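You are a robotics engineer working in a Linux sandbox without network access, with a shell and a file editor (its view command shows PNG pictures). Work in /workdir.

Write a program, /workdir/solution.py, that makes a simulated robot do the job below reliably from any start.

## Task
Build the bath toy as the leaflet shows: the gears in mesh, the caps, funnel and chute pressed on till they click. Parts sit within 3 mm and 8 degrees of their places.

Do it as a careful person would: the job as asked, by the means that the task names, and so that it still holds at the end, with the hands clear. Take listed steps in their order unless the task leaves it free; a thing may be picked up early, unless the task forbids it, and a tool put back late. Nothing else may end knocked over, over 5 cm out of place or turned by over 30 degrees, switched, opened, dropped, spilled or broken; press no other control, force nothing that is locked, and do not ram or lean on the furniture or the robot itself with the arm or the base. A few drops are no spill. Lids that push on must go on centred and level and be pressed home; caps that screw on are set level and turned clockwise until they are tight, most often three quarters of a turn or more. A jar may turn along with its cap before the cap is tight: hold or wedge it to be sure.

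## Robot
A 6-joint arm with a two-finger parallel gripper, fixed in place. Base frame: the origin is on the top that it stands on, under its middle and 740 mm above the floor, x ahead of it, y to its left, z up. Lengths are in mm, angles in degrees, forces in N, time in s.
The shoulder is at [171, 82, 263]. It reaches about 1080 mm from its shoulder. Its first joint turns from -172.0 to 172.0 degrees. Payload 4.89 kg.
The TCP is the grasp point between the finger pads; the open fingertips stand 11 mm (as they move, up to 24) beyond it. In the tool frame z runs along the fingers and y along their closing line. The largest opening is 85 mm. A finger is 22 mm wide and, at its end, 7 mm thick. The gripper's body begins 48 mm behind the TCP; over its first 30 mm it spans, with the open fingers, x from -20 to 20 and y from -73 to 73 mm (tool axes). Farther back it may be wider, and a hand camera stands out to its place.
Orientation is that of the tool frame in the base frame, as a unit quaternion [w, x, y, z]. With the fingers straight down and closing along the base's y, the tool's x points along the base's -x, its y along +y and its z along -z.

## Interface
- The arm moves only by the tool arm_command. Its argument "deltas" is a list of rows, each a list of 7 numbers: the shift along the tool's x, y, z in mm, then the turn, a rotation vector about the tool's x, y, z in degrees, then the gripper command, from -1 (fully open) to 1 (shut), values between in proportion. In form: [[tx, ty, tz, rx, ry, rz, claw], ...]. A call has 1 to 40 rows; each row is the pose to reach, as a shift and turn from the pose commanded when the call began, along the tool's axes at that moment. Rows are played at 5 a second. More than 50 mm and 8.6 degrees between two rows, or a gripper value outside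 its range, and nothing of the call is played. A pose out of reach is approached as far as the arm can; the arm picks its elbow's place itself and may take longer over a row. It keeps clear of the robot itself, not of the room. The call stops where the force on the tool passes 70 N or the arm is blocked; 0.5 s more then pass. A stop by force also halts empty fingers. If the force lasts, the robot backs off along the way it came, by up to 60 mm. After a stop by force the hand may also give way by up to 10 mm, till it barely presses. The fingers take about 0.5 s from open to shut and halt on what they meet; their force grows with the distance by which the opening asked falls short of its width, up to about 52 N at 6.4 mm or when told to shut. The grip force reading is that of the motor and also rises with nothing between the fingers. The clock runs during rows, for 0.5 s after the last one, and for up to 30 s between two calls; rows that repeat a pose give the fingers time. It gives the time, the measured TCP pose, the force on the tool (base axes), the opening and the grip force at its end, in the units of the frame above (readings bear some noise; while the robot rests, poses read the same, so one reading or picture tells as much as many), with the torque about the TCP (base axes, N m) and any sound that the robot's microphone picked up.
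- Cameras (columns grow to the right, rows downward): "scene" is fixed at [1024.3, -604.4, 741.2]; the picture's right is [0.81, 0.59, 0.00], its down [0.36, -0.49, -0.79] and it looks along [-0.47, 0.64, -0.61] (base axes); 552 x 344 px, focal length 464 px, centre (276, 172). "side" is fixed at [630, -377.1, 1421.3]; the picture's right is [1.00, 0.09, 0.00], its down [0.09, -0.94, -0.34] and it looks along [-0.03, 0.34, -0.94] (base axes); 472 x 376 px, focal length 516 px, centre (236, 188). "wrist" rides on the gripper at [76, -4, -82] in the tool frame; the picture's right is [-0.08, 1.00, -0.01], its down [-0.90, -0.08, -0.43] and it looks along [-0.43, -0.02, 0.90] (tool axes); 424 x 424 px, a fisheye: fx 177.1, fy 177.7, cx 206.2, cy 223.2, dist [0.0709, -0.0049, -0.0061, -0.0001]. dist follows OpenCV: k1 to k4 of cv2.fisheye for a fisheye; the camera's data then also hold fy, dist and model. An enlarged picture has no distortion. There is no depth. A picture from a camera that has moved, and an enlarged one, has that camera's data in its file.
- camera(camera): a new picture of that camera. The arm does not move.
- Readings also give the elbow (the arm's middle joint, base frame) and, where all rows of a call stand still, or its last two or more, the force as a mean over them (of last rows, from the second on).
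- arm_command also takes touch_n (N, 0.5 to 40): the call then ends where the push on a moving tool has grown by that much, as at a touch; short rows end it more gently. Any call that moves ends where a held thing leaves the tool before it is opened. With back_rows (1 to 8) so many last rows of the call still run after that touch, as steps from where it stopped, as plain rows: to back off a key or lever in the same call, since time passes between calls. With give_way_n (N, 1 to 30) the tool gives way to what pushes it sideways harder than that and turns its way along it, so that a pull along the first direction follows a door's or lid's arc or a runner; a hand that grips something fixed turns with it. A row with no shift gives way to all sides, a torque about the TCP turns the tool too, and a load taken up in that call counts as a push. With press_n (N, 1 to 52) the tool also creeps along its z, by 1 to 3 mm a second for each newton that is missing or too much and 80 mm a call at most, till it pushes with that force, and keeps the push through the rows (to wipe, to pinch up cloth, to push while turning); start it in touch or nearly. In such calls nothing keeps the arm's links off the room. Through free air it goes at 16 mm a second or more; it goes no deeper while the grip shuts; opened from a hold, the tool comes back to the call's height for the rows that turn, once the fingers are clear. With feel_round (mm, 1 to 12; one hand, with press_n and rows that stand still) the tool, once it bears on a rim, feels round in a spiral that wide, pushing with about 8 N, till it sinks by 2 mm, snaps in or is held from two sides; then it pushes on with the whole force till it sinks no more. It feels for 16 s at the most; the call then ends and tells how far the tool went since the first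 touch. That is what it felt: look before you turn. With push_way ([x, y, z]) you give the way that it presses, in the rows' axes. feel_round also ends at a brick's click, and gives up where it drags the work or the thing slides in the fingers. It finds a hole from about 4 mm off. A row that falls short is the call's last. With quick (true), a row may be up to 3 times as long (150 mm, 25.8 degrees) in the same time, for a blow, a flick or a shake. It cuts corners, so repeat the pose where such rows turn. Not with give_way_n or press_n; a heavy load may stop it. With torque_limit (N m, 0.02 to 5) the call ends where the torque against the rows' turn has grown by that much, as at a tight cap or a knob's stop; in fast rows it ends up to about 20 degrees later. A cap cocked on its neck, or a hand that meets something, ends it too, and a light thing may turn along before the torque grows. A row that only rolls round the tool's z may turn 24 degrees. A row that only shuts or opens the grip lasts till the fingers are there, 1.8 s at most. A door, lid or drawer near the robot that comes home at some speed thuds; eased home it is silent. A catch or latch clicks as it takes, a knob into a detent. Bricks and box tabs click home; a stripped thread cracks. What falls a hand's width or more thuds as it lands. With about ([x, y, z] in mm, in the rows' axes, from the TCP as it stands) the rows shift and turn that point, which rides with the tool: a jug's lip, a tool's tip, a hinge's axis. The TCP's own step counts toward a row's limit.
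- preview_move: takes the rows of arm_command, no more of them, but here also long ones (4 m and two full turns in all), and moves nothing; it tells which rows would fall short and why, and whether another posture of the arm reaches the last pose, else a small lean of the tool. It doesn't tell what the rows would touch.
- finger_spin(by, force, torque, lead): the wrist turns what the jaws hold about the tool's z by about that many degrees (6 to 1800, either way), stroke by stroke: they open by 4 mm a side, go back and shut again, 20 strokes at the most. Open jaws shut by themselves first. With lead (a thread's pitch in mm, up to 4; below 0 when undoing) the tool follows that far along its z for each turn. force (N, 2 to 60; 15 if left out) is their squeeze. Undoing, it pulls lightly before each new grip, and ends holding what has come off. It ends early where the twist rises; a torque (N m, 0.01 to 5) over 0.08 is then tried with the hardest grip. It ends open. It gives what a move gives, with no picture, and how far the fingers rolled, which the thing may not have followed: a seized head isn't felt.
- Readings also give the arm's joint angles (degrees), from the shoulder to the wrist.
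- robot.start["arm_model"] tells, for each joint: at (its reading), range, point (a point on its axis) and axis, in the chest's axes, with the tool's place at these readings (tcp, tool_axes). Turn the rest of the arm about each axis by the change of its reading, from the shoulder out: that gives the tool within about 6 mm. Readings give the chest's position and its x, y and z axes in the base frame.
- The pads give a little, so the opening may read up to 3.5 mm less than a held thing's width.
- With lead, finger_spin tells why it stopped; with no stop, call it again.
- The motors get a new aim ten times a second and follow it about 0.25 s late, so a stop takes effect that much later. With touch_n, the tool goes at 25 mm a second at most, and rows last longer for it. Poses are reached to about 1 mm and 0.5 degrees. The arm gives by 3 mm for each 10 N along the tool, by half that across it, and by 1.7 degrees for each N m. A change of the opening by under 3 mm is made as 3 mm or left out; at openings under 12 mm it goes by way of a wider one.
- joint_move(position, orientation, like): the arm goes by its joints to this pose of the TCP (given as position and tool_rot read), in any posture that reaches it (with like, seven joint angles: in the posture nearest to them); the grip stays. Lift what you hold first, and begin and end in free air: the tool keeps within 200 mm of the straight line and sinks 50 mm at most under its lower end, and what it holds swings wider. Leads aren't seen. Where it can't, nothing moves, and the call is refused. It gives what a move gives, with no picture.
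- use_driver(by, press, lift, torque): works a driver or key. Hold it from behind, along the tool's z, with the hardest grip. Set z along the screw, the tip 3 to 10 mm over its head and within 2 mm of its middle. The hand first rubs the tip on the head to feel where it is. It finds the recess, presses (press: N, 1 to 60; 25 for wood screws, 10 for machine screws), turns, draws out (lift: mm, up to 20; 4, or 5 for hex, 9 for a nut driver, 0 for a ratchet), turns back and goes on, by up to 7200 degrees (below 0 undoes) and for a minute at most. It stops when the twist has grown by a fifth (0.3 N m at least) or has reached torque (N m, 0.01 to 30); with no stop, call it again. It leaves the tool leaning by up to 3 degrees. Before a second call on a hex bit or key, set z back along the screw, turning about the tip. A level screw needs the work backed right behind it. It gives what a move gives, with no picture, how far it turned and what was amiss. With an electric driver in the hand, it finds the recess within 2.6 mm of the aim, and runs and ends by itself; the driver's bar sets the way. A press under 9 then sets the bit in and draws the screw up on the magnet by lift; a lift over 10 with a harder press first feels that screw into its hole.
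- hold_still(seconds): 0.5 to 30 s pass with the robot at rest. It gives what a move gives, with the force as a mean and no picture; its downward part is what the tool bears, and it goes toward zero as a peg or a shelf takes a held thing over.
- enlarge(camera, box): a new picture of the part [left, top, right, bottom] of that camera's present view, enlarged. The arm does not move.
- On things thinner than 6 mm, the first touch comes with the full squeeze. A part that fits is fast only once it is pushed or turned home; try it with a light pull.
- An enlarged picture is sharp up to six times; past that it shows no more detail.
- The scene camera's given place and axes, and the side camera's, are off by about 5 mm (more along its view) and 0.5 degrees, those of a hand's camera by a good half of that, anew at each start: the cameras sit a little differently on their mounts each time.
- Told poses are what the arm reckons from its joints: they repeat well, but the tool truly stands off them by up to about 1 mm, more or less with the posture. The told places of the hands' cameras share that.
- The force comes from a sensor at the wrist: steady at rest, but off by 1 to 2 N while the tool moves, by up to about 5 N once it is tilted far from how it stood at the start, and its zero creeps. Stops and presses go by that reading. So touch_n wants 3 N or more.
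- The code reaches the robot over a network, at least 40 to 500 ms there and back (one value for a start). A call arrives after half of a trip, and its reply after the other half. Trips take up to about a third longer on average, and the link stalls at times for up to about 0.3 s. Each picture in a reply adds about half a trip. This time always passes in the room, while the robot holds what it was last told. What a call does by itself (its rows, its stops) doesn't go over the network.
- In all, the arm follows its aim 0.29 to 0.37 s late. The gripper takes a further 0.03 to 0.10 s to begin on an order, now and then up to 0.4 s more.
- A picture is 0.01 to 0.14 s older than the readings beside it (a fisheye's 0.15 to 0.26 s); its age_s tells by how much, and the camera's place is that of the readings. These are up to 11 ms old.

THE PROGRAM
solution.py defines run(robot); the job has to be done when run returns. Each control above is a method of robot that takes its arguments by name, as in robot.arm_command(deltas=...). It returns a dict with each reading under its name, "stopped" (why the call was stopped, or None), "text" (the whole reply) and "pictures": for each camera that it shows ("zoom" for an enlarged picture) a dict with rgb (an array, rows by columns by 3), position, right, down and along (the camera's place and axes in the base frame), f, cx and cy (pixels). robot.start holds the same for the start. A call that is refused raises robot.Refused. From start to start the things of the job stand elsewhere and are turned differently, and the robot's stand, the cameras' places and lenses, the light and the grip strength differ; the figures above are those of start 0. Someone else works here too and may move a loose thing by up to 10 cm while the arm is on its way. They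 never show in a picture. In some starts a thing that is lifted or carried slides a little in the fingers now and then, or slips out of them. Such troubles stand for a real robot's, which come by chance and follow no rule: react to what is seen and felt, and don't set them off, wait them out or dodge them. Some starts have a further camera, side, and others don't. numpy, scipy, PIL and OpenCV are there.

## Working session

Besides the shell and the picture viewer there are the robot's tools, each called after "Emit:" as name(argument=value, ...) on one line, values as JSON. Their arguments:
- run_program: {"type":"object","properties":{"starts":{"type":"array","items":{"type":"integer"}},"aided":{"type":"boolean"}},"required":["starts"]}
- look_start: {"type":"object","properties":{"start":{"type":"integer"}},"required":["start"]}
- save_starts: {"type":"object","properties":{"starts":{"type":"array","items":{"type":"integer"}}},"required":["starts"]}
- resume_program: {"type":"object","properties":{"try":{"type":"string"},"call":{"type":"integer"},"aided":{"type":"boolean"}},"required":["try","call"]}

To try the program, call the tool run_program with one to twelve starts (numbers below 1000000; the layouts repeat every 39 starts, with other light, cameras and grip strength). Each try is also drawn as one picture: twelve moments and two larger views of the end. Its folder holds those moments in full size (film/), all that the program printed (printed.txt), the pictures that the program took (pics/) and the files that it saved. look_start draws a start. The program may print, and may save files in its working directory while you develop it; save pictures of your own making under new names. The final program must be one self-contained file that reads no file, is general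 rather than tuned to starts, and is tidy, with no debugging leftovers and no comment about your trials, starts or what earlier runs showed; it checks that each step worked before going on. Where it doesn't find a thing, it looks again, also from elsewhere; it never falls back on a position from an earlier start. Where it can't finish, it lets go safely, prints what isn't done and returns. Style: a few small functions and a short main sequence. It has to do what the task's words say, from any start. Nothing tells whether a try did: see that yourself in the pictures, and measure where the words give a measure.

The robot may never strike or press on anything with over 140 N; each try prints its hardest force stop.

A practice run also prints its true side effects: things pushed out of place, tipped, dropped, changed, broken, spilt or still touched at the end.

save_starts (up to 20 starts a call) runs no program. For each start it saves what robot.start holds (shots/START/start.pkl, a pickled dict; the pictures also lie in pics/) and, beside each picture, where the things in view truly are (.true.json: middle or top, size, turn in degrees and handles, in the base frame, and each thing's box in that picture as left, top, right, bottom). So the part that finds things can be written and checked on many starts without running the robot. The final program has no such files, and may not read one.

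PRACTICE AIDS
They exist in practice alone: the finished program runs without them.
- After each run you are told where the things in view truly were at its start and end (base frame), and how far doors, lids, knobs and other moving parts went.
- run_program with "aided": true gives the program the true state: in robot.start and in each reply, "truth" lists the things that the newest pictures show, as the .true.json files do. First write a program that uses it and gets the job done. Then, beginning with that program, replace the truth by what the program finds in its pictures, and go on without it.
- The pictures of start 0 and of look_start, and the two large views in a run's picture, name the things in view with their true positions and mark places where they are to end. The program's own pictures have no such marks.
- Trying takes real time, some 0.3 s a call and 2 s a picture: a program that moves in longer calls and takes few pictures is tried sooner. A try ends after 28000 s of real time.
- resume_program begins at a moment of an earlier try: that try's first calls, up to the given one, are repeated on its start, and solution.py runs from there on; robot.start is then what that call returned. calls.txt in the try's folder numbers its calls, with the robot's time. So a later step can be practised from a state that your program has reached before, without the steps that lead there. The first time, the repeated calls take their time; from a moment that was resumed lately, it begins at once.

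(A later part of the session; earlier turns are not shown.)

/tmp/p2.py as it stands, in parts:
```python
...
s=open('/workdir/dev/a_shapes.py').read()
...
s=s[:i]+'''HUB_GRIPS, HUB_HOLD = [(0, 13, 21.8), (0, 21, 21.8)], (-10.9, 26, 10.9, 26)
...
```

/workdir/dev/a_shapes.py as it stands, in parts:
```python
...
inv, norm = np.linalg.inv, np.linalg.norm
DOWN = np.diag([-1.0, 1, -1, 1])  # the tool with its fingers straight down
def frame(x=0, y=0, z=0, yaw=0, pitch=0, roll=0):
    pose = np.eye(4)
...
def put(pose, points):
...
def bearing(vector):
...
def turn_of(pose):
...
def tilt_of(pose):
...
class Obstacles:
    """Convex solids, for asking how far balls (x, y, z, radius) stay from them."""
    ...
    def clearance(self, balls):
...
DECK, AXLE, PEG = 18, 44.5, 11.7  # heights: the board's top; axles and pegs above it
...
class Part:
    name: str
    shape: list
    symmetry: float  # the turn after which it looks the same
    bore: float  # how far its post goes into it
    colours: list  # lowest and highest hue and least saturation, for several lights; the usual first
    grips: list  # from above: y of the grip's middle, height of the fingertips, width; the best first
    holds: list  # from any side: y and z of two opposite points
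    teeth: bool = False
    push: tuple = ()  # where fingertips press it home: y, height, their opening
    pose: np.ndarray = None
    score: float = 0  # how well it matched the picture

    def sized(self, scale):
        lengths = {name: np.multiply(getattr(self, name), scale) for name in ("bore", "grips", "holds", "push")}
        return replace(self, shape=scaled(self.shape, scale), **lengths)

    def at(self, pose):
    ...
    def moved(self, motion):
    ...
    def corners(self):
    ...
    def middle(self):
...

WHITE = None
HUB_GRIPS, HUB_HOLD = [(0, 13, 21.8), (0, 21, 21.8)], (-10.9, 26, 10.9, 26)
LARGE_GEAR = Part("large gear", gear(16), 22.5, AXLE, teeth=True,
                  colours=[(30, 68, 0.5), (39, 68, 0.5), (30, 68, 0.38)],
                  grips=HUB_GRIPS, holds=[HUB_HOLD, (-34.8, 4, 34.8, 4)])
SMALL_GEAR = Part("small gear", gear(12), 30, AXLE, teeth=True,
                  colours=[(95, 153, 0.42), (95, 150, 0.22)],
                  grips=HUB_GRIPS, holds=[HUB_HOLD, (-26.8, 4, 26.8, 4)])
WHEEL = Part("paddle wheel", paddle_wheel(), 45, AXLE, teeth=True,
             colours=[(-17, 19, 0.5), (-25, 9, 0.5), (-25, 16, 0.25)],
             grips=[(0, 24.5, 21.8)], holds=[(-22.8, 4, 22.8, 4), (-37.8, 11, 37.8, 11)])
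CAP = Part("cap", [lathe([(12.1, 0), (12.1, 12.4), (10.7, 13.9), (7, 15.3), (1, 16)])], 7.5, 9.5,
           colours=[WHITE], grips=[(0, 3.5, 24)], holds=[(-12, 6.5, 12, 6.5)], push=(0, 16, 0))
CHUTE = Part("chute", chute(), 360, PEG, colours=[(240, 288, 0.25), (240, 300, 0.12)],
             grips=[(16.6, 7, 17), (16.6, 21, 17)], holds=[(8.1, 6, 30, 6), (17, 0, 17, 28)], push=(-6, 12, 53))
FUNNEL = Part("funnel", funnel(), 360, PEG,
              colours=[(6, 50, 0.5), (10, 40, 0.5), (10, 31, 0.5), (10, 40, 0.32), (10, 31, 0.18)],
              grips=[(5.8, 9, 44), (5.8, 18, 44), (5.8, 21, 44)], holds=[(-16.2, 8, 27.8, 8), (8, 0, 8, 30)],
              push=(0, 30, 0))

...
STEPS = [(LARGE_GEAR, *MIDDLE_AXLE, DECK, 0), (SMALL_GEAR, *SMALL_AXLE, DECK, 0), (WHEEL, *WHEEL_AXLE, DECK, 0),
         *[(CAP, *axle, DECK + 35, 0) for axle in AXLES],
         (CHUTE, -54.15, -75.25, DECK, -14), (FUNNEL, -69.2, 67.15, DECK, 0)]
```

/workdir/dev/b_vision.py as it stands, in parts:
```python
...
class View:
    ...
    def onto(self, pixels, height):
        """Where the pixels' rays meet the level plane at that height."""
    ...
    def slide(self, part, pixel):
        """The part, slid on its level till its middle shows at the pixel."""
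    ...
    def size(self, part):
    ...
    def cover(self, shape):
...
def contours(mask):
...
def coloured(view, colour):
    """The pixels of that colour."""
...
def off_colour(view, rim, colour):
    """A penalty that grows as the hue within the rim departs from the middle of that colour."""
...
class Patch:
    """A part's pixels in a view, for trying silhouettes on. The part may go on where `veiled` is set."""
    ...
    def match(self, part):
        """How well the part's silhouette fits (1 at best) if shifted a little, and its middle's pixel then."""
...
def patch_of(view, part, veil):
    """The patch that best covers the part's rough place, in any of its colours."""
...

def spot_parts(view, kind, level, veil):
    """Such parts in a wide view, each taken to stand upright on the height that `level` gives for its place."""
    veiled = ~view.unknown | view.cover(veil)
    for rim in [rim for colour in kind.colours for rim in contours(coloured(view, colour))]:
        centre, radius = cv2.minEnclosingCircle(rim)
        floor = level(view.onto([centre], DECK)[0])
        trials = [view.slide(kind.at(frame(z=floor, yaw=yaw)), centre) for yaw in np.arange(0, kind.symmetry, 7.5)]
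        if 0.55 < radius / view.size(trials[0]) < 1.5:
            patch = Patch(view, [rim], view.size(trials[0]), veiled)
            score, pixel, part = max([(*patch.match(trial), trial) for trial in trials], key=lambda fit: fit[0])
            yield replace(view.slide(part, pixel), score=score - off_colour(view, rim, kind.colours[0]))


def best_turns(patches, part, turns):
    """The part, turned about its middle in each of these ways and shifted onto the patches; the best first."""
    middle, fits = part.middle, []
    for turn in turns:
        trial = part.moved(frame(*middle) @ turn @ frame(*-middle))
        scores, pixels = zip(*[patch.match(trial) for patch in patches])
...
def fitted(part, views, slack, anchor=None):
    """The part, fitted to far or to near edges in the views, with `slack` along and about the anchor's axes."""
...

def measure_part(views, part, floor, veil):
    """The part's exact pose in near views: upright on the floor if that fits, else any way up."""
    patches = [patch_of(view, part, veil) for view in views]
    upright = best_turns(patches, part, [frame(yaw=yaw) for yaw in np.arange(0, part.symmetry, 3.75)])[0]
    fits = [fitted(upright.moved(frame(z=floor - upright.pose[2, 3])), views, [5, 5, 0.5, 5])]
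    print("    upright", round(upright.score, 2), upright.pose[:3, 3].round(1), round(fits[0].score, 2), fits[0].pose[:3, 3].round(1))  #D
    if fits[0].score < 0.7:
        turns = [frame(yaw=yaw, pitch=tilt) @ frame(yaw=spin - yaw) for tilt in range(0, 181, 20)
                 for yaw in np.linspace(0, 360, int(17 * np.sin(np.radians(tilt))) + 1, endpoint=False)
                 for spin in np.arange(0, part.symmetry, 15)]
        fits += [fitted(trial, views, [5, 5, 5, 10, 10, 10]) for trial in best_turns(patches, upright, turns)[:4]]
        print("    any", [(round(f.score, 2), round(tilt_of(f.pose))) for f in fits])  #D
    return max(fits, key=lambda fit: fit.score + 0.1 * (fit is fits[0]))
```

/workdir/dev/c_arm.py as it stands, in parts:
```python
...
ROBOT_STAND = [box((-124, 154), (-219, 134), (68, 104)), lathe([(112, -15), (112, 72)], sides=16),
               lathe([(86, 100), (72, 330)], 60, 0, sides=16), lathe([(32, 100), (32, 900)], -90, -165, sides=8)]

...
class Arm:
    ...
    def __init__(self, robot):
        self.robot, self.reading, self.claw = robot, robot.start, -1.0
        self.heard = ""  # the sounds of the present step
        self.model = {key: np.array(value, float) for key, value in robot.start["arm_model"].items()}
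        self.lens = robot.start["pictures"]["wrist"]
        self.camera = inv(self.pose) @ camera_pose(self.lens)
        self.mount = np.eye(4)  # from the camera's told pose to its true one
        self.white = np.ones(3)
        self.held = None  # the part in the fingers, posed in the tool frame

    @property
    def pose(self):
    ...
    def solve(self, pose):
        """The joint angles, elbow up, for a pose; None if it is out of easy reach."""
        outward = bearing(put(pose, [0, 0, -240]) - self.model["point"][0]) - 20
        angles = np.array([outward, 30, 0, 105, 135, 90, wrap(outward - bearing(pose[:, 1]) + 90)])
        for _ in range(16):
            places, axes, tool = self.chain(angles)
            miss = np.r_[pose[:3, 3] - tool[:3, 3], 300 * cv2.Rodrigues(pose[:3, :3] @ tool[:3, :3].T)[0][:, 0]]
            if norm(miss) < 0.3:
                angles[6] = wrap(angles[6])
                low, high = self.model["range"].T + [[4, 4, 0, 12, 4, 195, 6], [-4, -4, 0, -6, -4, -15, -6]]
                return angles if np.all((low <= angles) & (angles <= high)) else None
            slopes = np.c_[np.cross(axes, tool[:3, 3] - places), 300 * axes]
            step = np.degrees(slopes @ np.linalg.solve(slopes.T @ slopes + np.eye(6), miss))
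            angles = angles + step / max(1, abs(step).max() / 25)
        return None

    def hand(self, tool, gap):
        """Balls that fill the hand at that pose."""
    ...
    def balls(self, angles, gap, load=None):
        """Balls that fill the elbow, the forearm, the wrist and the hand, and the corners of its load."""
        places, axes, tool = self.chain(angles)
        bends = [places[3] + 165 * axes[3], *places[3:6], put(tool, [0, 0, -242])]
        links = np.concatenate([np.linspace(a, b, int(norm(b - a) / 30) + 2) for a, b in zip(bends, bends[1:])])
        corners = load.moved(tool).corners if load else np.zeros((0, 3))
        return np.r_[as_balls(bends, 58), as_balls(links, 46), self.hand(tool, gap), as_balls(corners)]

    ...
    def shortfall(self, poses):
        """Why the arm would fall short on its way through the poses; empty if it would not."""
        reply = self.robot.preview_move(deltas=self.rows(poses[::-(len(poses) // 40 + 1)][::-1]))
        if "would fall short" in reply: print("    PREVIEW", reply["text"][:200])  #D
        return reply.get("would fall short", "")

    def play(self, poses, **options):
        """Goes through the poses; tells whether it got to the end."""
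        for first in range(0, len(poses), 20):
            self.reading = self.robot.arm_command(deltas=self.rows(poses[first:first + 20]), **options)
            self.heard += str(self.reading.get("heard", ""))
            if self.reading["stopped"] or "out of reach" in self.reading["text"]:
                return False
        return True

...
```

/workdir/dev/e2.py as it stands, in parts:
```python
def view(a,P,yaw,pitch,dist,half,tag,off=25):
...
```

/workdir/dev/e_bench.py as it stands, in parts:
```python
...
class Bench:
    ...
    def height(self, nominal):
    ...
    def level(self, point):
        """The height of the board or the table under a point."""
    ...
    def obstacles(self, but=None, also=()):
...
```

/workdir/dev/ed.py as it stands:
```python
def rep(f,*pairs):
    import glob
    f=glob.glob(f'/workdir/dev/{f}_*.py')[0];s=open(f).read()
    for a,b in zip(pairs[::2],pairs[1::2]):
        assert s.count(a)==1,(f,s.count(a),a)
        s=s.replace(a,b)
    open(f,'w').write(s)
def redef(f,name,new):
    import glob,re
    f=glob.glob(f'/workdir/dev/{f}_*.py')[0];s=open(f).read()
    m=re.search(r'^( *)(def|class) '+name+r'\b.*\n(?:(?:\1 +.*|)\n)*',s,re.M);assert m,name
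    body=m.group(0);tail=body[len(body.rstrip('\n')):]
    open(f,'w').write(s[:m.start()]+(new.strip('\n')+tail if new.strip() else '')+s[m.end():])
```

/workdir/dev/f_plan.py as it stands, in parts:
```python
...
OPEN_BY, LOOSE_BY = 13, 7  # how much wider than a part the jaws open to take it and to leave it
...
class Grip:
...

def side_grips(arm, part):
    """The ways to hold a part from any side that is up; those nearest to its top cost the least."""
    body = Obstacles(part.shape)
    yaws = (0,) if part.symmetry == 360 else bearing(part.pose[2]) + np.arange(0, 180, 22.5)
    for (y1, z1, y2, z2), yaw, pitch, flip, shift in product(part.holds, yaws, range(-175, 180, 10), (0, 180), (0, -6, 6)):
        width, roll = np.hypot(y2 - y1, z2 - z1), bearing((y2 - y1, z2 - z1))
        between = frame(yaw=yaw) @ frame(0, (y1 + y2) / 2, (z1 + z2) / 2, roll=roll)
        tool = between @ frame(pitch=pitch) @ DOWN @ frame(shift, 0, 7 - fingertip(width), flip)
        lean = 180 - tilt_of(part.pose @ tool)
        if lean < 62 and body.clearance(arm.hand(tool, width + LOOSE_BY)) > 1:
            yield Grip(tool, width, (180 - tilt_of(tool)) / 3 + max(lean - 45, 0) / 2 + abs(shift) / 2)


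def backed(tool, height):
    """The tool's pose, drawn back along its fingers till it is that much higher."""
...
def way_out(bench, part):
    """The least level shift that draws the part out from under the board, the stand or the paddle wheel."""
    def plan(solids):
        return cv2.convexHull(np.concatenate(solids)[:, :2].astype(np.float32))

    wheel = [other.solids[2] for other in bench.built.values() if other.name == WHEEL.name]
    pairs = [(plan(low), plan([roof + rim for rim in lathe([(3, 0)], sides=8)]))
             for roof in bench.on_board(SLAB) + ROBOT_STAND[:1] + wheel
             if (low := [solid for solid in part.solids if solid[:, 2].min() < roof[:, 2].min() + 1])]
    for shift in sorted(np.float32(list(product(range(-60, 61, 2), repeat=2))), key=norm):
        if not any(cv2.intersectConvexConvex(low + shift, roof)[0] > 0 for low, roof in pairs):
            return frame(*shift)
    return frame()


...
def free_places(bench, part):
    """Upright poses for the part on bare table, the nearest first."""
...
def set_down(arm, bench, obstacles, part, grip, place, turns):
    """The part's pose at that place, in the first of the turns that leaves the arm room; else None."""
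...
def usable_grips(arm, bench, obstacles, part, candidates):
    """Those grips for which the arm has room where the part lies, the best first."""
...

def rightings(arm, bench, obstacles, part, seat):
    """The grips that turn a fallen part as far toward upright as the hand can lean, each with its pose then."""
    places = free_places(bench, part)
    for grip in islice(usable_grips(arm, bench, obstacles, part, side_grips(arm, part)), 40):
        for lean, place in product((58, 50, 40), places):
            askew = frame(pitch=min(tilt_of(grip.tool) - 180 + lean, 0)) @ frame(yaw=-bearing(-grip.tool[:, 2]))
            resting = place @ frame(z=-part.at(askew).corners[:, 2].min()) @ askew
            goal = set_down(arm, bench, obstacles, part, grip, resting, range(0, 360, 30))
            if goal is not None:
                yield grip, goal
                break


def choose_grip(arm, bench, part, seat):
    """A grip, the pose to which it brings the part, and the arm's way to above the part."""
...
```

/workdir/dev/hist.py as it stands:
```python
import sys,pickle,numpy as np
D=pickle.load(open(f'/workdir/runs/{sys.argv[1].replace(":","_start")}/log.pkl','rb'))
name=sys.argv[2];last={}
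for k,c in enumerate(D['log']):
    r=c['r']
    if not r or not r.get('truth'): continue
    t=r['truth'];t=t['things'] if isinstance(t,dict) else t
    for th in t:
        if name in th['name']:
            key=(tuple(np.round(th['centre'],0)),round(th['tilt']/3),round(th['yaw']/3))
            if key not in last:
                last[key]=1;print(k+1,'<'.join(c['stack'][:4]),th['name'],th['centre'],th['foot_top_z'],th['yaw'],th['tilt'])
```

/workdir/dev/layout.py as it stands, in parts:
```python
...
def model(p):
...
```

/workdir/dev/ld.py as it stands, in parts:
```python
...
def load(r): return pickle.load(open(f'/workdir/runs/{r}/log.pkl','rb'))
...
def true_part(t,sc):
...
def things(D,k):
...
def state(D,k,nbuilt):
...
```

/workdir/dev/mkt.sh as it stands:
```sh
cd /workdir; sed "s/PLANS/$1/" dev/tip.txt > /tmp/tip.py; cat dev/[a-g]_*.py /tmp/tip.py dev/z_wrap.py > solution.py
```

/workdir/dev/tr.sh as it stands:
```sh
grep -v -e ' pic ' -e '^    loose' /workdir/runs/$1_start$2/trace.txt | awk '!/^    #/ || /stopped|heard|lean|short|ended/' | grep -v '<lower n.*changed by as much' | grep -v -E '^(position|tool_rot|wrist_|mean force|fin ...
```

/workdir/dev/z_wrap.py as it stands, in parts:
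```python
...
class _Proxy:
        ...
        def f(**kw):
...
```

View /workdir/runs/020_start22/film.png

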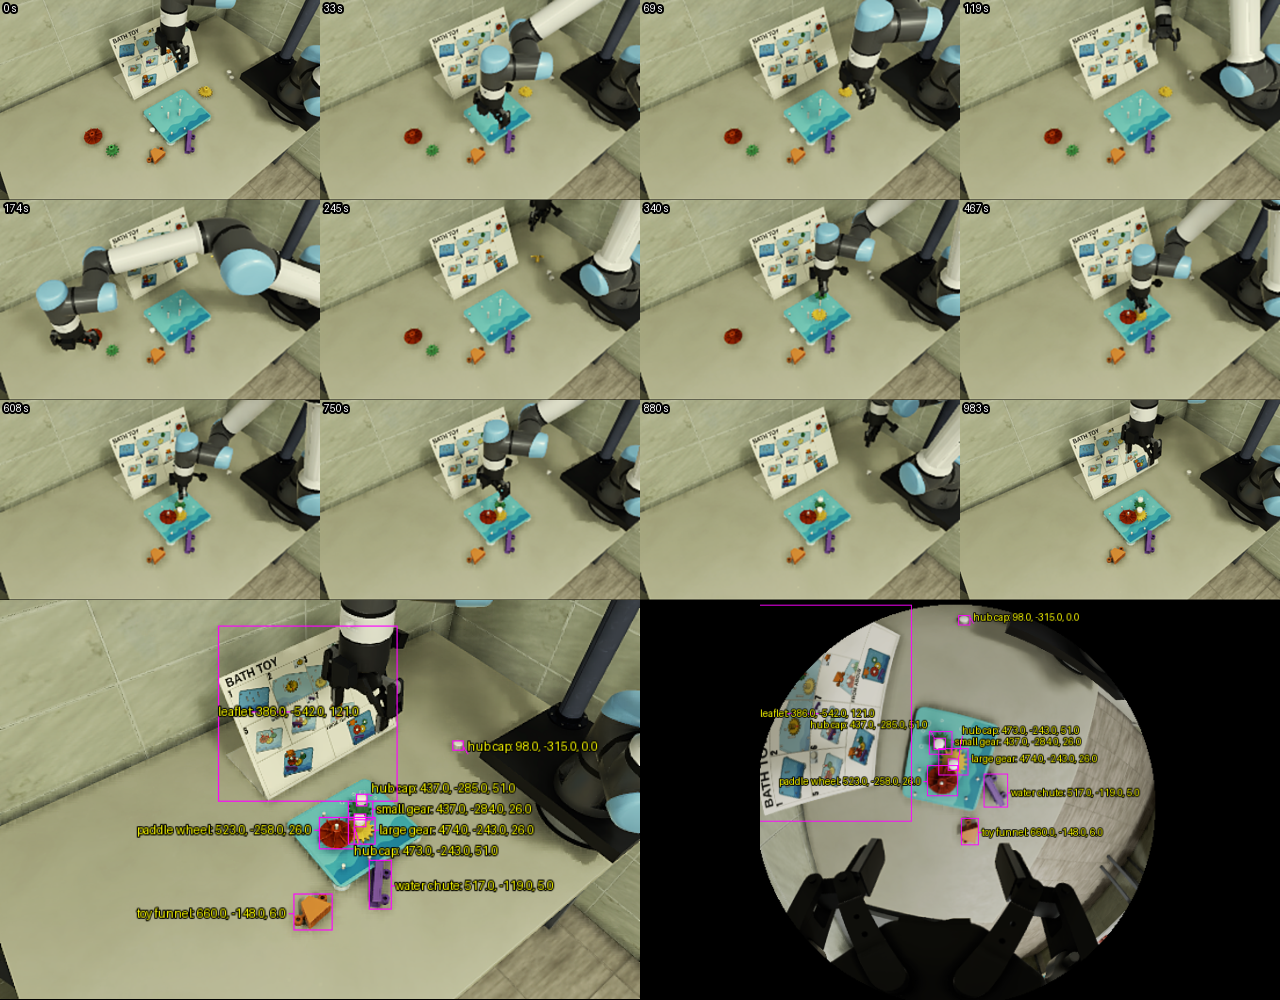

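```bash
cd /workdir && cat > /tmp/p3.py <<'E'
exec(open('/workdir/dev/ed.py').read())
rep('c','[(32, 100), (32, 900)]','[(42, 100), (42, 900)]',
'''        self.held = None  # the part in the fingers, posed in the tool frame
''','''        self.held = None  # the part in the fingers, posed in the tool frame
        self.barred = np.zeros((0, 3))  # places of the wrist for which the arm has found no posture
''','''        outward = bearing(put(pose, [0, 0, -240]) - self.model["point"][0]) - 20
''','''        wrist = put(pose, WRIST)
        if np.sum(norm(self.barred - wrist, axis=1) < 15) > 2:
            return None
        outward = bearing(wrist - self.model["point"][0]) - 20
''','put(tool, [0, 0, -242])]','put(tool, WRIST)]','''sides=8)]


def fingertip''','''sides=8)]
WRIST = (0, 0, -242)  # in the tool frame


def fingertip''','''        return reply.get("would fall short", "")
''','''        why = reply.get("would fall short", "")
        if "no clear posture" in why:
            self.barred = np.r_[self.barred, [put(poses[-1], WRIST)]]
        return why
''')
redef('f','side_grips','''
def side_grips(arm, part):
    """The ways to hold a part from any side that is up; those nearest to its top cost the least."""
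    body = Obstacles(part.shape)
    yaws = (0,) if part.symmetry == 360 else bearing(part.pose[2]) + np.arange(0, 180, 22.5)
    for (y1, z1, y2, z2), yaw, pitch, flip in product(part.holds, yaws, range(-175, 180, 10), (0, 180)):
        width, roll = np.hypot(y2 - y1, z2 - z1), bearing((y2 - y1, z2 - z1))
        pads = frame(yaw=yaw) @ frame(0, (y1 + y2) / 2, (z1 + z2) / 2, roll=roll) @ frame(pitch=pitch) @ DOWN
        lean = 180 - tilt_of(part.pose @ pads)
        for shift, depth in product((0, -4, 4, -8, 8), (8, 4)) if lean < 63 else ():
            tool = pads @ frame(shift, 0, depth - fingertip(width), flip)
            if body.clearance(arm.hand(tool, width + LOOSE_BY)) > 1:
                yield Grip(tool, width, (180 - tilt_of(tool)) / 3 + max(lean - 45, 0) / 2 + abs(shift) - depth)
''')
rep('a','(-12, 6.5, 12, 6.5)','(-12, 7.5, 12, 7.5)')
E
python3 /tmp/p3.py; cat > dev/tright.py <<'E'
exec(open('/workdir/dev/ld.py').read())
D=load('020_start22')
arm,b=state(D,70,0)
P, R = lambda a: frame(pitch=a), lambda a: frame(roll=a)
route=lambda *a:[1]
for kind,A in [(CAP,P(90)),(CAP,P(180)),(LARGE_GEAR,P(133)),(SMALL_GEAR,P(123)),(LARGE_GEAR,P(180)),(WHEEL,P(157)),(WHEEL,P(27)),(CHUTE,R(-101)),(CHUTE,R(138)),(CHUTE,P(180)),(FUNNEL,R(-90)),(FUNNEL,R(90)),(FUNNEL,P(180)),(FUNNEL,P(130))]:
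    k=kind.sized(b.scale);p=k.at(frame(700,-200,b.height(0)-k.at(A).corners[:,2].min(),float(sys.argv[1]))@A);b.loose=[p]
    st=[s for s in STEPS if s[0] is kind][0];seat=b.board@frame(*np.multiply(st[1:4],b.scale),st[4]);t=time.time()
    try:
        g,goal,_=choose_grip(arm,b,p,seat);print(p.name,turn_of(A).round(),'w',round(g.width),'pick',round(180-tilt_of(p.pose@g.tool)),'put',round(180-tilt_of(goal@g.tool)),'tilt',round(tilt_of(goal)),'closing z',(goal@g.tool)[2,1].round(2),round(time.time()-t,1))
    except Trouble as e: print(p.name,turn_of(A).round(),e)
E
python3 dev/tright.py 20
```

```text
cap [ 0. 90.  0.] w 23 pick 30 put 60 tilt 0 closing z 0.0 0.3
cap [  0. 180.   0.] w 23 pick 45 put 40 tilt 95 closing z 0.0 1.1
large gear [  0. 133.   0.] w 68 pick 43 put 58 tilt 37 closing z 0.0 1.3
small gear [  0. 123.   0.] w 52 pick 38 put 40 tilt 45 closing z -0.0 1.2
large gear [  0. 180.   0.] w 68 pick 45 put 58 tilt 77 closing z 0.0 1.3
paddle wheel [  0. 157.   0.] w 73 pick 42 put 50 tilt 65 closing z -0.0 1.2
paddle wheel [ 0. 27.  0.] w 21 pick 27 put 0 tilt 0 closing z 0.0 0.0
chute [-101.   -0.   -0.] w 27 pick 12 put 50 tilt 40 closing z 0.77 0.3
chute [138.   0.   0.] w 21 pick 48 put 58 tilt 97 closing z 0.0 0.3
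chute [  0. 180.   0.] w 21 pick 35 put 58 tilt 87 closing z -0.0 0.2
funnel [-90.   0.   0.] w 29 pick 35 put 58 tilt 32 closing z 0.85 0.3
funnel [90.  0.  0.] w 29 pick 5 put 50 tilt 40 closing z -0.77 0.3
funnel [  0. 180.   0.] w 43 pick 45 put 58 tilt 77 closing z -0.0 0.3
funnel [  0. 130.   0.] w 29 pick 42 put 58 tilt 32 closing z 0.85 0.4
```

```bash
cd /workdir && cat > /tmp/p4.py <<'E'
exec(open('/workdir/dev/ed.py').read())
rep('f','(180 - tilt_of(tool)) / 3 + max(lean - 45, 0) / 2 + abs(shift) - depth)','max(180 - tilt_of(tool), 45) + max(lean, 45) / 2 + abs(shift) - depth)',
'''    for grip in islice(usable_grips(arm, bench, obstacles, part, side_grips(arm, part)), 40):
        for lean, place in product((58, 50, 40), places):
            askew = frame(pitch=min(tilt_of(grip.tool) - 180 + lean, 0)) @ frame(yaw=-bearing(-grip.tool[:, 2]))
            resting = place @ frame(z=-part.at(askew).corners[:, 2].min()) @ askew
            goal = set_down(arm, bench, obstacles, part, grip, resting, range(0, 360, 30))
''','''    options = [(max(180 - tilt_of(grip.tool) - lean, 0), grip)
               for grip in islice(usable_grips(arm, bench, obstacles, part, side_grips(arm, part)), 60)
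               for lean in (60, 52, 42)]
    for tilt, grip in sorted(options, key=lambda option: option[0] + option[1].cost):
        askew = frame(pitch=-tilt) @ frame(yaw=-bearing(-grip.tool[:, 2]))
        resting = frame(z=-part.at(askew).corners[:, 2].min()) @ askew
        for place in places:
            goal = set_down(arm, bench, obstacles, part, grip, place @ resting, range(0, 360, 30))
''')
E
python3 /tmp/p4.py; python3 dev/tright.py 20; sed -i 's/< 60\]/< 63]/' dev/tip.txt; sh dev/mkt.sh '[[(CAP,[P(90),P(180)]),(WHEEL,[P(112)]),(CHUTE,[R(-100)]),(FUNNEL,[P(115)])],[(CAP,[P(90)]),(SMALL_GEAR,[P(100)]),(CHUTE,[P(115)]),(FUNNEL,[R(-60)])]]'
```

```text
cap [ 0. 90.  0.] w 23 pick 30 put 60 tilt 0 closing z 0.0 0.3
cap [  0. 180.   0.] w 23 pick 55 put 42 tilt 83 closing z -0.0 3.9
large gear [  0. 133.   0.] w 68 pick 52 put 60 tilt 25 closing z 0.0 2.2
small gear [  0. 123.   0.] w 52 pick 53 put 52 tilt 23 closing z 0.0 2.0
large gear [  0. 180.   0.] w 68 pick 55 put 52 tilt 73 closing z -0.0 3.2
paddle wheel [  0. 157.   0.] w 73 pick 54 put 52 tilt 53 closing z -0.0 2.1
paddle wheel [ 0. 27.  0.] w 21 pick 27 put 0 tilt 0 closing z 0.0 0.0
chute [-101.   -0.   -0.] w 27 pick 27 put 60 tilt 30 closing z 0.87 1.3
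chute [138.   0.   0.] w 21 pick 58 put 60 tilt 75 closing z -0.0 0.6
chute [  0. 180.   0.] w 21 pick 55 put 52 tilt 73 closing z -0.0 0.5
funnel [-90.   0.   0.] w 29 pick 35 put 60 tilt 30 closing z 0.87 0.5
funnel [90.  0.  0.] w 29 pick 45 put 60 tilt 30 closing z 0.87 0.5
funnel [  0. 180.   0.] w 43 pick 55 put 52 tilt 73 closing z -0.0 0.8
funnel [  0. 130.   0.] w 29 pick 42 put 60 tilt 30 closing z 0.87 0.9
```

Emit:
run_program(starts=[21,22], aided=true)

```text
start 21: the program ran to its end; ended at 1079 s after 782 calls; force stops 0; side effects: none; picture: runs/021_start21/film.png
truly, at the start (base frame, mm): paddle wheel middle [798.0, -270.0, 7.0], turned -161.0 degrees; large gear middle [426.0, -311.0, 7.0], turned 51.0 degrees; small gear middle [457.0, -181.0, 7.0], turned 104.0 degrees; hub cap middle [912.0, -256.0, -2.0], turned 135.0 degrees; hub cap middle [260.0, -312.0, -2.0], turned -119.0 degrees; hub cap middle [550.0, -327.0, -2.0], turned -79.0 degrees; toy funnel middle [527.0, -22.0, 5.0], turned 124.0 degrees; water chute middle [931.0, -56.0, 4.0], turned 162.0 degrees
truly, at the end (base frame, mm): paddle wheel middle [640.0, -173.0, 24.0], turned -170.0 degrees; large gear middle [591.0, -166.0, 24.0], turned 79.0 degrees; small gear middle [561.0, -213.0, 24.0], turned -171.0 degrees; hub cap middle [640.0, -173.0, 49.0], turned 133.0 degrees; hub cap middle [590.0, -166.0, 49.0], turned -83.0 degrees; hub cap middle [561.0, -212.0, 49.0], turned -69.0 degrees; toy funnel middle [672.0, -234.0, 22.0], turned -170.0 degrees; water chute middle [631.0, -109.0, 21.0], turned -170.0 degrees; leaflet middle [583.0, -488.0, 125.0], turned -168.0 degrees
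Trying TIP failed no tip plan
Trying TIP failed no tip plan
Trying TIP failed no tip plan
Trying again: the fingers did not get down beside the small gear
Trying again: the fingers did not get down beside the small gear
Trying again: the small gear has moved
The bath toy is built. cpu 49

start 22: the program ran to its end; ended at 2141 s after 1533 calls; force stops 0; side effects: none; picture: runs/021_start22/film.png
truly, at the start (base frame, mm): paddle wheel middle [823.0, -366.0, 8.0], turned -14.0 degrees; large gear middle [281.0, -286.0, 8.0], turned 170.0 degrees; small gear middle [788.0, -268.0, 8.0], turned -79.0 degrees; hub cap middle [608.0, -253.0, 0.0], turned -65.0 degrees; hub cap middle [115.0, -279.0, 0.0], turned -9.0 degrees; hub cap middle [98.0, -315.0, 0.0], turned -46.0 degrees; toy funnel middle [660.0, -148.0, 6.0], turned 9.0 degrees; water chute middle [517.0, -119.0, 5.0], turned -119.0 degrees; leaflet middle [386.0, -542.0, 121.0], turned -177.0 degrees
truly, at the end (base frame, mm): paddle wheel middle [522.0, -258.0, 26.0], turned 2.0 degrees; large gear middle [473.0, -243.0, 26.0], turned -178.0 degrees; small gear middle [437.0, -285.0, 26.0], turned -107.0 degrees; hub cap middle [437.0, -285.0, 51.0], turned -74.0 degrees; hub cap middle [522.0, -258.0, 51.0], turned 33.0 degrees; hub cap middle [473.0, -243.0, 51.0], turned 12.0 degrees; toy funnel middle [660.0, -148.0, 6.0], turned 9.0 degrees; water chute middle [615.0, -10.0, 37.0], turned 60.0 degrees; leaflet middle [386.0, -542.0, 121.0], turned -177.0 degrees

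Trying again: stopped in row 10: the held thing left the tool; the commanded pose is now the measured one
Trying again: the chute is not on its seat
Trying again: the chute is not on its seat
Trying again: no chute is to be found
Trying again: the chute could not be lifted
Trying again: the fingers missed the chute
Trying again: no chute is to be found
Trying again: no chute is to be found
Not done: chute, funnel (the chute could not be fitted). cpu 183
```

```bash
cd /workdir && sed -i 's/round(f.score, 2), round(tilt_of/round(float(f.score), 2), round(tilt_of/' dev/b_vision.py; F='grep -v -e upright -e PREVIEW -e in.hand'; sh dev/tr.sh 021 21 170 | sed 's/np.float64//g' | sed -n '/STEP small/,/STEP paddle/p' | $F; python3 dev/hist.py 021:21 small | sed -n '6,14p'; echo; sh dev/tr.sh 021 22 170 | sed 's/np.float64//g'| sed -n '/TIP cap/,/STEP chute/p' | grep -E 'TIP|STEP|found|grip|Trying'
```

```text
STEP small gear
    any [((0.16), 0), ((0.91), 122), ((0.36), 109), ((0.34), 108), ((0.91), 122)]
  found small gear [ 394.6 -154.3    7.8] tilt 122 score 0.91
  grip 65 87.40446214300005 [ 391. -172.    1.]
  last look [0.3 0.8 0. ] 0.82
    #267 t353.9 play<line<settle n2  p[407.3, -94.3, 54.3] f[2.9, 0.5, 1.5] g64.8  {'out of reach, approached as far as the arm can': "row 2 (row 2: the arm would meet th
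    #268 t355.0 play<line<settle n1  p[407.3, -94.2, 54.3] f[2.6, 0.3, 1.7] g64.8  {'out of reach, approached as far as the arm can': "row 1 (row 1: the arm would meet th
    #269 t356.1 play<line<settle n1  p[407.6, -94.4, 53.4] f[2.8, 0.0, 1.5] g64.8  {'out of reach, approached as far as the arm can': "row 1 (row 1: the arm would meet th
    #270 t357.2 play<line<settle n1  p[407.6, -94.4, 53.4] f[2.6, 0.3, 1.2] g64.8  {'out of reach, approached as far as the arm can': "row 1 (row 1: the arm would meet th
    #271 t358.3 play<line<take n14 {'touch_n': 6} p[407.6, -94.4, 53.4] f[2.8, 0.4, 1.3] g64.8  {'out of reach, approached as far as the arm can': "row 1 (row 1: the arm 
Trying again: the fingers did not get down beside the small gear
STEP small gear
  inspect [ 2.8  1.7 -5.7] 0.12
  inspect [1.1 1.3 4.1] 0.09
    any [((0.18), 0), ((0.91), 122), ((0.33), 108), ((0.31), 107), ((0.91), 122)]
  found small gear [ 394.4 -154.6    8. ] tilt 122 score 0.91
  grip 65 87.39523089493781 [ 391. -172.    1.]
  last look [0.1 0.9 0. ] 0.8
    #337 t428.6 play<line<settle n2  p[406.8, -98.0, 52.1] f[2.9, 0.0, 1.9] g63.9  {'out of reach, approached as far as the arm can': "row 2 (row 2: the arm would meet th
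    #341 t432.9 play<line<take n13 {'touch_n': 6} p[406.0, -98.9, 51.2] f[2.3, 0.2, 1.6] g63.9  {'out of reach, approached as far as the arm can': "row 1 (row 1: the arm 
Trying again: the fingers did not get down beside the small gear
STEP small gear
  inspect [ 4.2  3.1 -8.2] 0.11
  inspect [1.1 1.4 4.5] 0.09
    any [((0.17), 0), ((0.92), 122), ((0.36), 109), ((0.37), 109), ((0.91), 122)]
  found small gear [ 394.4 -154.5    7.8] tilt 122 score 0.92
  grip 65 87.36450554871882 [ 391. -172.    1.]
  last look [-0.1  0.4  0. ] 0.85
  lower -0.8 [-0.2  0.2]
  found small gear [ 390.1 -162.7    7.9] tilt 0 score 0.84
  grip 0 0.0 [ 562. -212.    9.]
  last look [0.7 0.9 0. ] 0.0
Trying again: the small gear has moved
STEP small gear
  inspect [ 2.8  1.6 -5. ] 0.14
  inspect [-0.2  1.5  3.9] 0.09
  found small gear [ 304.5 -127.6    8.5] tilt 0 score 0.76
  grip 12 4.0 [ 384. -132.   -9.]
  last look [0.2 0.  0. ] 0.61
  lower 0.8 [-0.1  0.3]
  found small gear [ 383.9 -132.4    8.1] tilt 0 score 0.83
  grip 0 0.0 [ 562. -212.    9.]
  last look [-0.1  0.1  0. ] 0.88
  TRUTH small gear d[-0.1 -0.1  1.8] tilt 0
  lower 0.5 [-0.1 -0.1]
  inspect [ 0.7 -0.9 -1.6] 0.76
STEP paddle wheel
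115 play<line<take<tip small gear [352.0, -254.0, 93.0] [77.0, 109.0] 104.0 0
117 play<follow<put_down<tip small gear [354.0, -170.0, 100.0] [71.0, 129.0] 171.0 86
118 play<follow<put_down<tip small gear [392.0, -158.0, 64.0] [36.0, 93.0] -180.0 100
119 play<line<lower<put_down small gear [393.0, -157.0, 15.0] [-14.0, 43.0] -180.0 100
120 play<jaws<release<put_down small gear [392.0, -155.0, 8.0] [-25.0, 40.0] -172.0 122
121 play<line<release<put_down small gear [394.0, -155.0, 7.0] [-29.0, 43.0] -173.0 122
404 play<line<take<fetch small gear [394.0, -155.0, 8.0] [-28.0, 44.0] -173.0 122
405 play<line<take<fetch small gear [407.0, -70.0, 57.0] [21.0, 92.0] -173.0 122
406 play<line<take<fetch small gear [416.0, -5.0, 92.0] [57.0, 128.0] -173.0 122

TIP cap [ 0. 90.  0.]
Trying TIP failed no tip plan
  found paddle wheel [ 823.  -366.3   10.5] tilt 0 score 0.99
TIP paddle wheel [  0. 112.   0.]
Trying TIP failed no tip plan
  found chute [ 516.4 -115.8    6.8] tilt 0 score 0.9
TIP chute [-100.   -0.   -0.]
Trying TIP failed no tip plan
  found funnel [ 659.8 -148.3    8. ] tilt 0 score 0.87
TIP funnel [  0. 115.   0.]
Trying TIP failed no tip plan
TIPPED 161
STEP large gear
  found large gear [ 281.5 -286.2   10.4] tilt 0 score 0.8
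  grip 0 0.0 [ 474. -243.   11.]
STEP small gear
  found small gear [ 788.  -267.7   10.8] tilt 0 score 0.86
  grip 0 0.0 [ 438. -284.   11.]
STEP paddle wheel
  found paddle wheel [ 823.  -366.2   10.8] tilt 0 score 1.0
  grip 0 0.0 [ 523. -258.   11.]
STEP cap
  found cap [  97.8 -315.5    1.4] tilt 0 score 0.99
  grip 12 4.0 [ 159. -379.   -7.]
  found cap [ 161.2 -379.5    1. ] tilt 0 score 0.99
  grip 0 0.0 [ 474. -243.   44.]
STEP cap
  found cap [ 607.6 -253.     1.1] tilt 0 score 0.87
  grip 0 4.0 [ 438. -284.   44.]
STEP cap
  found cap [ 115.4 -279.8    0.9] tilt 0 score 0.98
  grip 12 4.0 [ 159. -379.   -7.]
  found cap [ 159.7 -378.8    1.1] tilt 0 score 1.0
  grip 0 0.0 [ 523. -258.   44.]
STEP chute
```

```bash
cd /workdir && F='grep -v -e upright -e PREVIEW -e in.hand'; sh dev/tr.sh 021 22 150 | sed 's/np.float64//g'| sed -n '/STEP chute/,$p' | $F | head -40;  python3 dev/hist.py 021:22 chute | grep -v 'line<take' | cut -c1-130 | head -30
```

```text
STEP chute
  found chute [ 516.4 -115.7    7.2] tilt 0 score 0.9
  grip 0 4.0 [ 529. -180.   11.]
  last look [-0.  -0.1  0. ] 0.8
    #516 t654.0 play<follow<bring n12  p[525.1, -179.7, 125.5] f[-1.2, 0.6, -0.6] g0.0 stopped in row 10: the held thing left the tool; the commanded 
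Trying again: stopped in row 10: the held thing left the tool; the commanded pose is now the measured one
STEP chute
  inspect [-8.5  1.2 10.8] 0.14
  inspect [ -2.2  -6.6 -10.7] 0.19
    any [((0.3), 0), ((0.6), 105), ((0.67), 75), ((0.61), 105), ((0.69), 75)]
  found chute [531.6 -57.   10.5] tilt 75 score 0.69
  grip 90 112.49999999999999 [514. -53.  16.]
  last look [ 0.4 -0.4  0. ] 0.69
  lower -2.2 [-0.4 -0.1]
    any [((0.31), 0), ((0.73), 80), ((0.98), 100), ((0.98), 100), ((0.72), 88)]
  found chute [528.4 -23.   10.2] tilt 100 score 0.98
  grip 90 108.49999999999999 [513. -13.  16.]
  last look [-2.1  0.2  0. ] 0.81
  lower 0.1 [-0.2 -0.3]
    any [((0.36), 0), ((0.85), 101), ((0.86), 102), ((0.85), 101), ((0.5), 94)]
  found chute [486.2 -15.    9.3] tilt 102 score 0.86
  grip 90 112.49999999999999 [473. -14.  16.]
  last look [-0.7  1.1  0. ] 0.93
    #620 t820.4 play<jaws<take n3  p[481.0, -11.2, 22.2] f[-1.0, -0.1, -0.9] g27.3 stopped in row 3: the held thing left the tool; the commanded pose 
  lower -0.7 [0.4 0.4]
    any [((0.39), 0), ((0.85), 101), ((0.85), 101), ((0.85), 101), ((0.85), 101)]
  found chute [449.6  -8.2   9.7] tilt 101 score 0.85
  grip 90 112.49999999999999 [433. -14.  16.]
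  last look [-0.4  0.4  0. ] 0.99
  lower 0.1 [ 0.2 -0.2]
  inspect [ -0.6 -18.5  29.1] 0.23
  inspect [-9.1  0.7 12.1] 0.13
Trying again: the chute is not on its seat
STEP chute
  inspect [-10.    1.2  13.2] 0.17
  inspect [-2.7 -5.7 -8.7] 0.2
    any [((0.35), 0), ((0.86), 101), ((0.86), 101), ((0.82), 74), ((0.86), 101)]
  found chute [418.7  14.2   9.7] tilt 101 score 0.86
  grip 90 112.49999999999999 [433.  26.  16.]
  last look [-0.3  0.6  0. ] 0.99
1 play<line<rise<find_board water chute [517.0, -119.0, 5.0] [-8.0, 19.0] -119.0 0
511 play<jaws<take<fetch water chute [516.0, -118.0, 5.0] [-8.0, 19.0] -119.0 0
515 shortfall<route<bring<mount water chute [517.0, -104.0, 94.0] [80.0, 107.0] -119.0 0
516 play<follow<bring<mount water chute [530.0, -56.0, 6.0] [-34.0, 47.0] 168.0 101
563 play<follow<put_down<fetch water chute [518.0, -34.0, 71.0] [32.0, 110.0] 146.0 147
564 play<line<lower<put_down water chute [517.0, -34.0, 19.0] [-20.0, 58.0] 146.0 147
565 play<jaws<release<put_down water chute [526.0, -22.0, 6.0] [-34.0, 47.0] 154.0 101
589 play<jaws<take<fetch water chute [527.0, -22.0, 6.0] [-34.0, 47.0] 154.0 101
594 play<follow<put_down<fetch water chute [499.0, -25.0, 71.0] [41.0, 101.0] 141.0 31
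595 play<line<lower<put_down water chute [499.0, -25.0, 21.0] [-9.0, 51.0] 141.0 31
596 play<jaws<release<put_down water chute [499.0, -23.0, 18.0] [-8.0, 45.0] 140.0 29
597 play<line<release<put_down water chute [485.0, -14.0, 6.0] [-34.0, 47.0] 114.0 101
626 play<follow<put_down<fetch water chute [456.0, -18.0, 72.0] [42.0, 101.0] 111.0 30
627 play<line<lower<put_down water chute [456.0, -17.0, 21.0] [-9.0, 50.0] 111.0 29
628 play<jaws<release<put_down water chute [457.0, -15.0, 18.0] [-8.0, 44.0] 109.0 30
629 play<line<release<put_down water chute [450.0, -7.0, 6.0] [-34.0, 47.0] 78.0 101
657 play<follow<put_down<fetch water chute [416.0, -8.0, 71.0] [41.0, 101.0] 81.0 30
658 play<line<lower<put_down water chute [416.0, -8.0, 21.0] [-9.0, 51.0] 81.0 30
659 play<jaws<release<put_down water chute [417.0, -6.0, 18.0] [-8.0, 44.0] 80.0 30
660 play<line<release<put_down water chute [419.0, 15.0, 6.0] [-34.0, 47.0] 51.0 101
715 play<follow<put_down<fetch water chute [420.0, 40.0, 72.0] [42.0, 102.0] 51.0 30
716 play<line<lower<put_down water chute [420.0, 40.0, 21.0] [-9.0, 51.0] 51.0 30
717 play<jaws<release<put_down water chute [422.0, 41.0, 18.0] [-8.0, 44.0] 50.0 30
718 play<line<release<put_down water chute [427.0, 56.0, 6.0] [-34.0, 47.0] 15.0 101
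742 play<jaws<take<fetch water chute [426.0, 56.0, 6.0] [-34.0, 47.0] 15.0 101
746 play<follow<put_down<fetch water chute [439.0, 43.0, 72.0] [42.0, 102.0] -9.0 31
747 play<line<lower<put_down water chute [439.0, 43.0, 21.0] [-9.0, 51.0] -9.0 30
748 play<jaws<release<put_down water chute [439.0, 42.0, 18.0] [-8.0, 44.0] -11.0 30
749 play<line<release<put_down water chute [457.0, 46.0, 6.0] [-34.0, 47.0] -44.0 101
773 play<jaws<take<fetch water chute [457.0, 45.0, 6.0] [-34.0, 47.0] -44.0 101
```

```bash
cd /workdir && cat > /tmp/p5.py <<'E'
exec(open('/workdir/dev/ed.py').read())
rep('c','''            self.barred = np.r_[self.barred, [put(poses[-1], WRIST)]]
''','''            self.barred.append(put(poses[-1], WRIST))
''','self.barred = np.zeros((0, 3))','self.barred = []','np.sum(norm(self.barred - wrist, axis=1) < 15) > 2','sum(norm(place - wrist) < 15 for place in self.barred) >= 3',
'''            if self.reading["stopped"] or "out of reach" in self.reading["text"]:
                return False
''','''            if "out of reach" in self.reading["text"]:
                self.barred += 2 * [put(poses[-1], WRIST)]
                return False
            if self.reading["stopped"]:
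                return False
''')
rep('f','''def side_grips(arm, part):
    """The ways to hold a part from any side that is up; those nearest to its top cost the least."""
''','''def upright_lean(tool):
    """How far the hand has to lean to stand the part up; on its end, if it is held by top and bottom."""
    top = tool[2] if abs(tool[2, 1]) < 0.5 else tool[0] * -np.sign(tool[0, 2])
    return bearing((-top[2], top[0]))


def side_grips(arm, part):
    """The ways to hold a part from any side that is up; those that soonest stand it up cost the least."""
''','''                yield Grip(tool, width, max(180 - tilt_of(tool), 45) + max(lean, 45) / 2 + abs(shift) - depth)
''','''                effort = max(abs(upright_lean(tool)), 45) + max(lean, 45) / 2 + roll
                yield Grip(tool, width, effort + abs(shift) - depth)
''')
redef('f','rightings','''
def rightings(arm, bench, obstacles, part, seat):
    """The grips that turn a fallen part as far toward upright as the hand can lean, each with its pose then."""
    places = free_places(bench, part)
    options = product(islice(usable_grips(arm, bench, obstacles, part, side_grips(arm, part)), 60), (60, 52, 42))
    for grip, most in sorted(options, key=lambda option: option[0].cost - option[1]):
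        turned = DOWN @ frame(pitch=np.clip(upright_lean(grip.tool), -most, most)) @ inv(grip.tool)
        resting = stood(part.at(turned), (0, 0, 0)).pose
        for place in places:
            goal = set_down(arm, bench, obstacles, part, grip, place @ resting, range(0, 360, 30))
            if goal is not None:
                yield grip, goal
                break
''')
rep('a','''WHITE = None
''','''def stood(part, point):
    """The part, shifted so that it rests on that point with its middle above it."""
    return part.moved(frame(*np.subtract(point, [*part.middle[:2], part.corners[:, 2].min()])))


WHITE = None
''','''    teeth: bool = False
''','''    fallen: tuple = ()  # pitch and roll of the other ways in which it may lie and then looks different
    teeth: bool = False
''','(-34.8, 4, 34.8, 4)])','(-34.8, 4, 34.8, 4)], fallen=[(133, 0)])','(-26.8, 4, 26.8, 4)])','(-26.8, 4, 26.8, 4)], fallen=[(123, 0)])',
'(17, 0, 17, 28)], push=(-6, 12, 53))','(17, 0, 17, 28)],\n             fallen=[(0, -101), (90, 0), (-90, 0)], push=(-6, 12, 53))',
'              push=(0, 30, 0))','              fallen=[(0, -90), (90, 0), (-90, 0)], push=(0, 30, 0))')
redef('b','spot_parts','''
def spot_parts(view, kind, level, veil):
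    """Such parts in a wide view, each taken to rest on the height that `level` gives for its place."""
    veiled = ~view.unknown | view.cover(veil)
    for rim in [rim for colour in kind.colours for rim in contours(coloured(view, colour))]:
        centre, radius = cv2.minEnclosingCircle(rim)
        floor, penalty = level(view.onto([centre], DECK)[0]), off_colour(view, rim, kind.colours[0])
        for lie in [(0, 0), *kind.fallen]:
            part = view.slide(stood(kind.at(frame(0, 0, 0, 0, *lie)), (0, 0, floor)), centre)
            if (0.35 if any(lie) else 0.55) < radius / view.size(part) < 1.5:
                patch = Patch(view, [rim], view.size(part), veiled)
                yaws = np.arange(0, 360 if any(lie) else kind.symmetry, 7.5)
                trials = [view.slide(part.moved(frame(yaw=yaw)), centre) for yaw in yaws]
                score, pixel, part = max([(*patch.match(trial), trial) for trial in trials], key=lambda fit: fit[0])
                yield replace(view.slide(part, pixel), score=score - penalty - 0.15 * any(lie))
                if score > 0.8:
                    break
''')
redef('b','measure_part','''
def measure_part(views, part, floor, veil):
    """The part's exact pose in near views: upright on the floor if that fits, else any way up."""
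    patches = [patch_of(view, part, veil) for view in views]
    part = part.at(frame(*part.middle - part.at(frame()).middle))
    upright = best_turns(patches, part, [frame(yaw=yaw) for yaw in np.arange(0, part.symmetry, 3.75)])[0]
    fits = [fitted(stood(upright, (*upright.middle[:2], floor)), views, [5, 5, 0.5, 5])]
    print("    upright", round(upright.score, 2), upright.pose[:3, 3].round(1), round(fits[0].score, 2), fits[0].pose[:3, 3].round(1))  #D
    if fits[0].score < 0.7:
        turns = [frame(yaw=yaw, pitch=tilt) @ frame(yaw=spin - yaw) for tilt in range(0, 181, 20)
                 for yaw in np.linspace(0, 360, int(17 * np.sin(np.radians(tilt))) + 1, endpoint=False)
                 for spin in np.arange(0, part.symmetry, 15)]
        trials = best_turns(patches, upright, turns)
        for _ in range(8):
            fits.append(fitted(trials[0], views, [5, 5, 5, 10, 10, 10]))
            trials = [trial for trial in trials if tilt_of(inv(trials[0].pose) @ trial.pose) > 25]
        print("    any", [(round(float(f.score), 2), round(tilt_of(f.pose))) for f in fits])  #D
    return max(fits, key=lambda fit: fit.score + 0.1 * (fit is fits[0]))
''')
E
python3 /tmp/p5.py; python3 dev/tright.py 20 | tail -7;  OMP_NUM_THREADS=1 python3 dev/tscan.py 019 | cut -c1-250; cat > /tmp/v6.py <<'E'
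exec(open('/workdir/dev/ld.py').read())
D=load('021_start21')
arm,b=state(D,70,0)
T=[true_part(t,b.scale) for t in things(D,1) if t['name']!='leaflet'];b.loose=T
for p,A in ((T[3],frame(pitch=90)),(T[4],frame(pitch=90)),(T[5],frame(pitch=90)),(T[6],frame(pitch=115))):
    O=b.obstacles(but=p);G=list(side_grips(arm,p));C=[g for g in G if 180 - tilt_of(A @ g.tool) < 63]
    U=list(usable_grips(arm,b,O,p,C));print(p.name,len(G),len(C),len(U),max(O.clearance(arm.hand(p.pose@g.tool,g.opening)) for g in C))
E
python3 /tmp/v6.py
```

```text
chute [-101.   -0.   -0.] w 27 pick 46 put 45 tilt 90 closing z 0.0 0.5
chute [138.   0.   0.] w 21 pick 58 put 60 tilt 75 closing z -0.0 0.6
chute [  0. 180.   0.] w 21 pick 45 put 60 tilt 75 closing z 0.0 0.5
funnel [-90.   0.   0.] w 29 pick 45 put 45 tilt 90 closing z 0.0 0.6
funnel [90.  0.  0.] w 29 pick 45 put 45 tilt 90 closing z 0.0 0.7
funnel [  0. 180.   0.] w 43 pick 45 put 60 tilt 75 closing z 0.0 0.8
funnel [  0. 130.   0.] w 43 pick 35 put 60 tilt 35 closing z 0.0 0.8
019_start1 n=34 miss [] 0 false [(49, 'funnel', 0.59, -391, 22), (53, 'funnel', 0.61, -400, -3), (72, 'funnel', 0.6, -404, -3)] 3
019_start10 n=22 miss [] 0 false [(67, 'funnel', 0.6, 484, 20), (194, 'funnel', 0.55, 490, 18)] 2
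019_start11 n=46 miss [(169, 'cap')] 1 false [(109, 'funnel', 0.53, 244, 125), (216, 'cap', 0.64, 276, -264), (263, 'cap', 0.43, -48, -121), (340, 'funnel', 0.51, -251, 36)] 4
019_start12 n=42 miss [(273, 'cap')] 1 false [(50, 'cap', 0.62, -249, -113), (58, 'funnel', 0.4, 114, -39), (360, 'cap', 0.49, -46, -107)] 3
019_start13 n=24 miss [] 0 false [] 0
019_start14 n=24 miss [] 0 false [(49, 'funnel', 0.6, -333, -15), (53, 'funnel', 0.58, -338, -49)] 2
019_start2 n=62 miss [] 0 false [(57, 'cap', 0.65, 52, -312), (241, 'cap', 0.62, 53, -314), (254, 'cap', 0.45, -665, -368), (309, 'cap', 0.52, -425, -252), (334, 'cap', 0.78, 21, 30)] 5
019_start4 n=22 miss [] 0 false [(49, 'funnel', 0.6, -223, -21), (53, 'funnel', 0.59, -231, -53), (57, 'funnel', 0.5, -199, -48)] 3
019_start5 n=21 miss [] 0 false [(61, 'cap', 0.77, 29, -366)] 1
019_start6 n=22 miss [] 0 false [(57, 'cap', 0.55, 22, -365), (141, 'cap', 0.64, -98, -363)] 2
019_start7 n=25 miss [] 0 false [(49, 'funnel', 0.45, -225, -65), (53, 'funnel', 0.49, -226, -92), (57, 'funnel', 0.54, -145, 41), (57, 'cap', 0.43, -250, -364)] 4
019_start9 n=22 miss [] 0 false [(57, 'cap', 0.63, 23, -362), (68, 'funnel', 0.64, 74, 156)] 2
cap 1920 260 0 4.178991794586182
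cap 1920 260 30 4.178991794586182
cap 1920 260 24 4.178991794586182
funnel 240 20 0 -8.62265396118164
```

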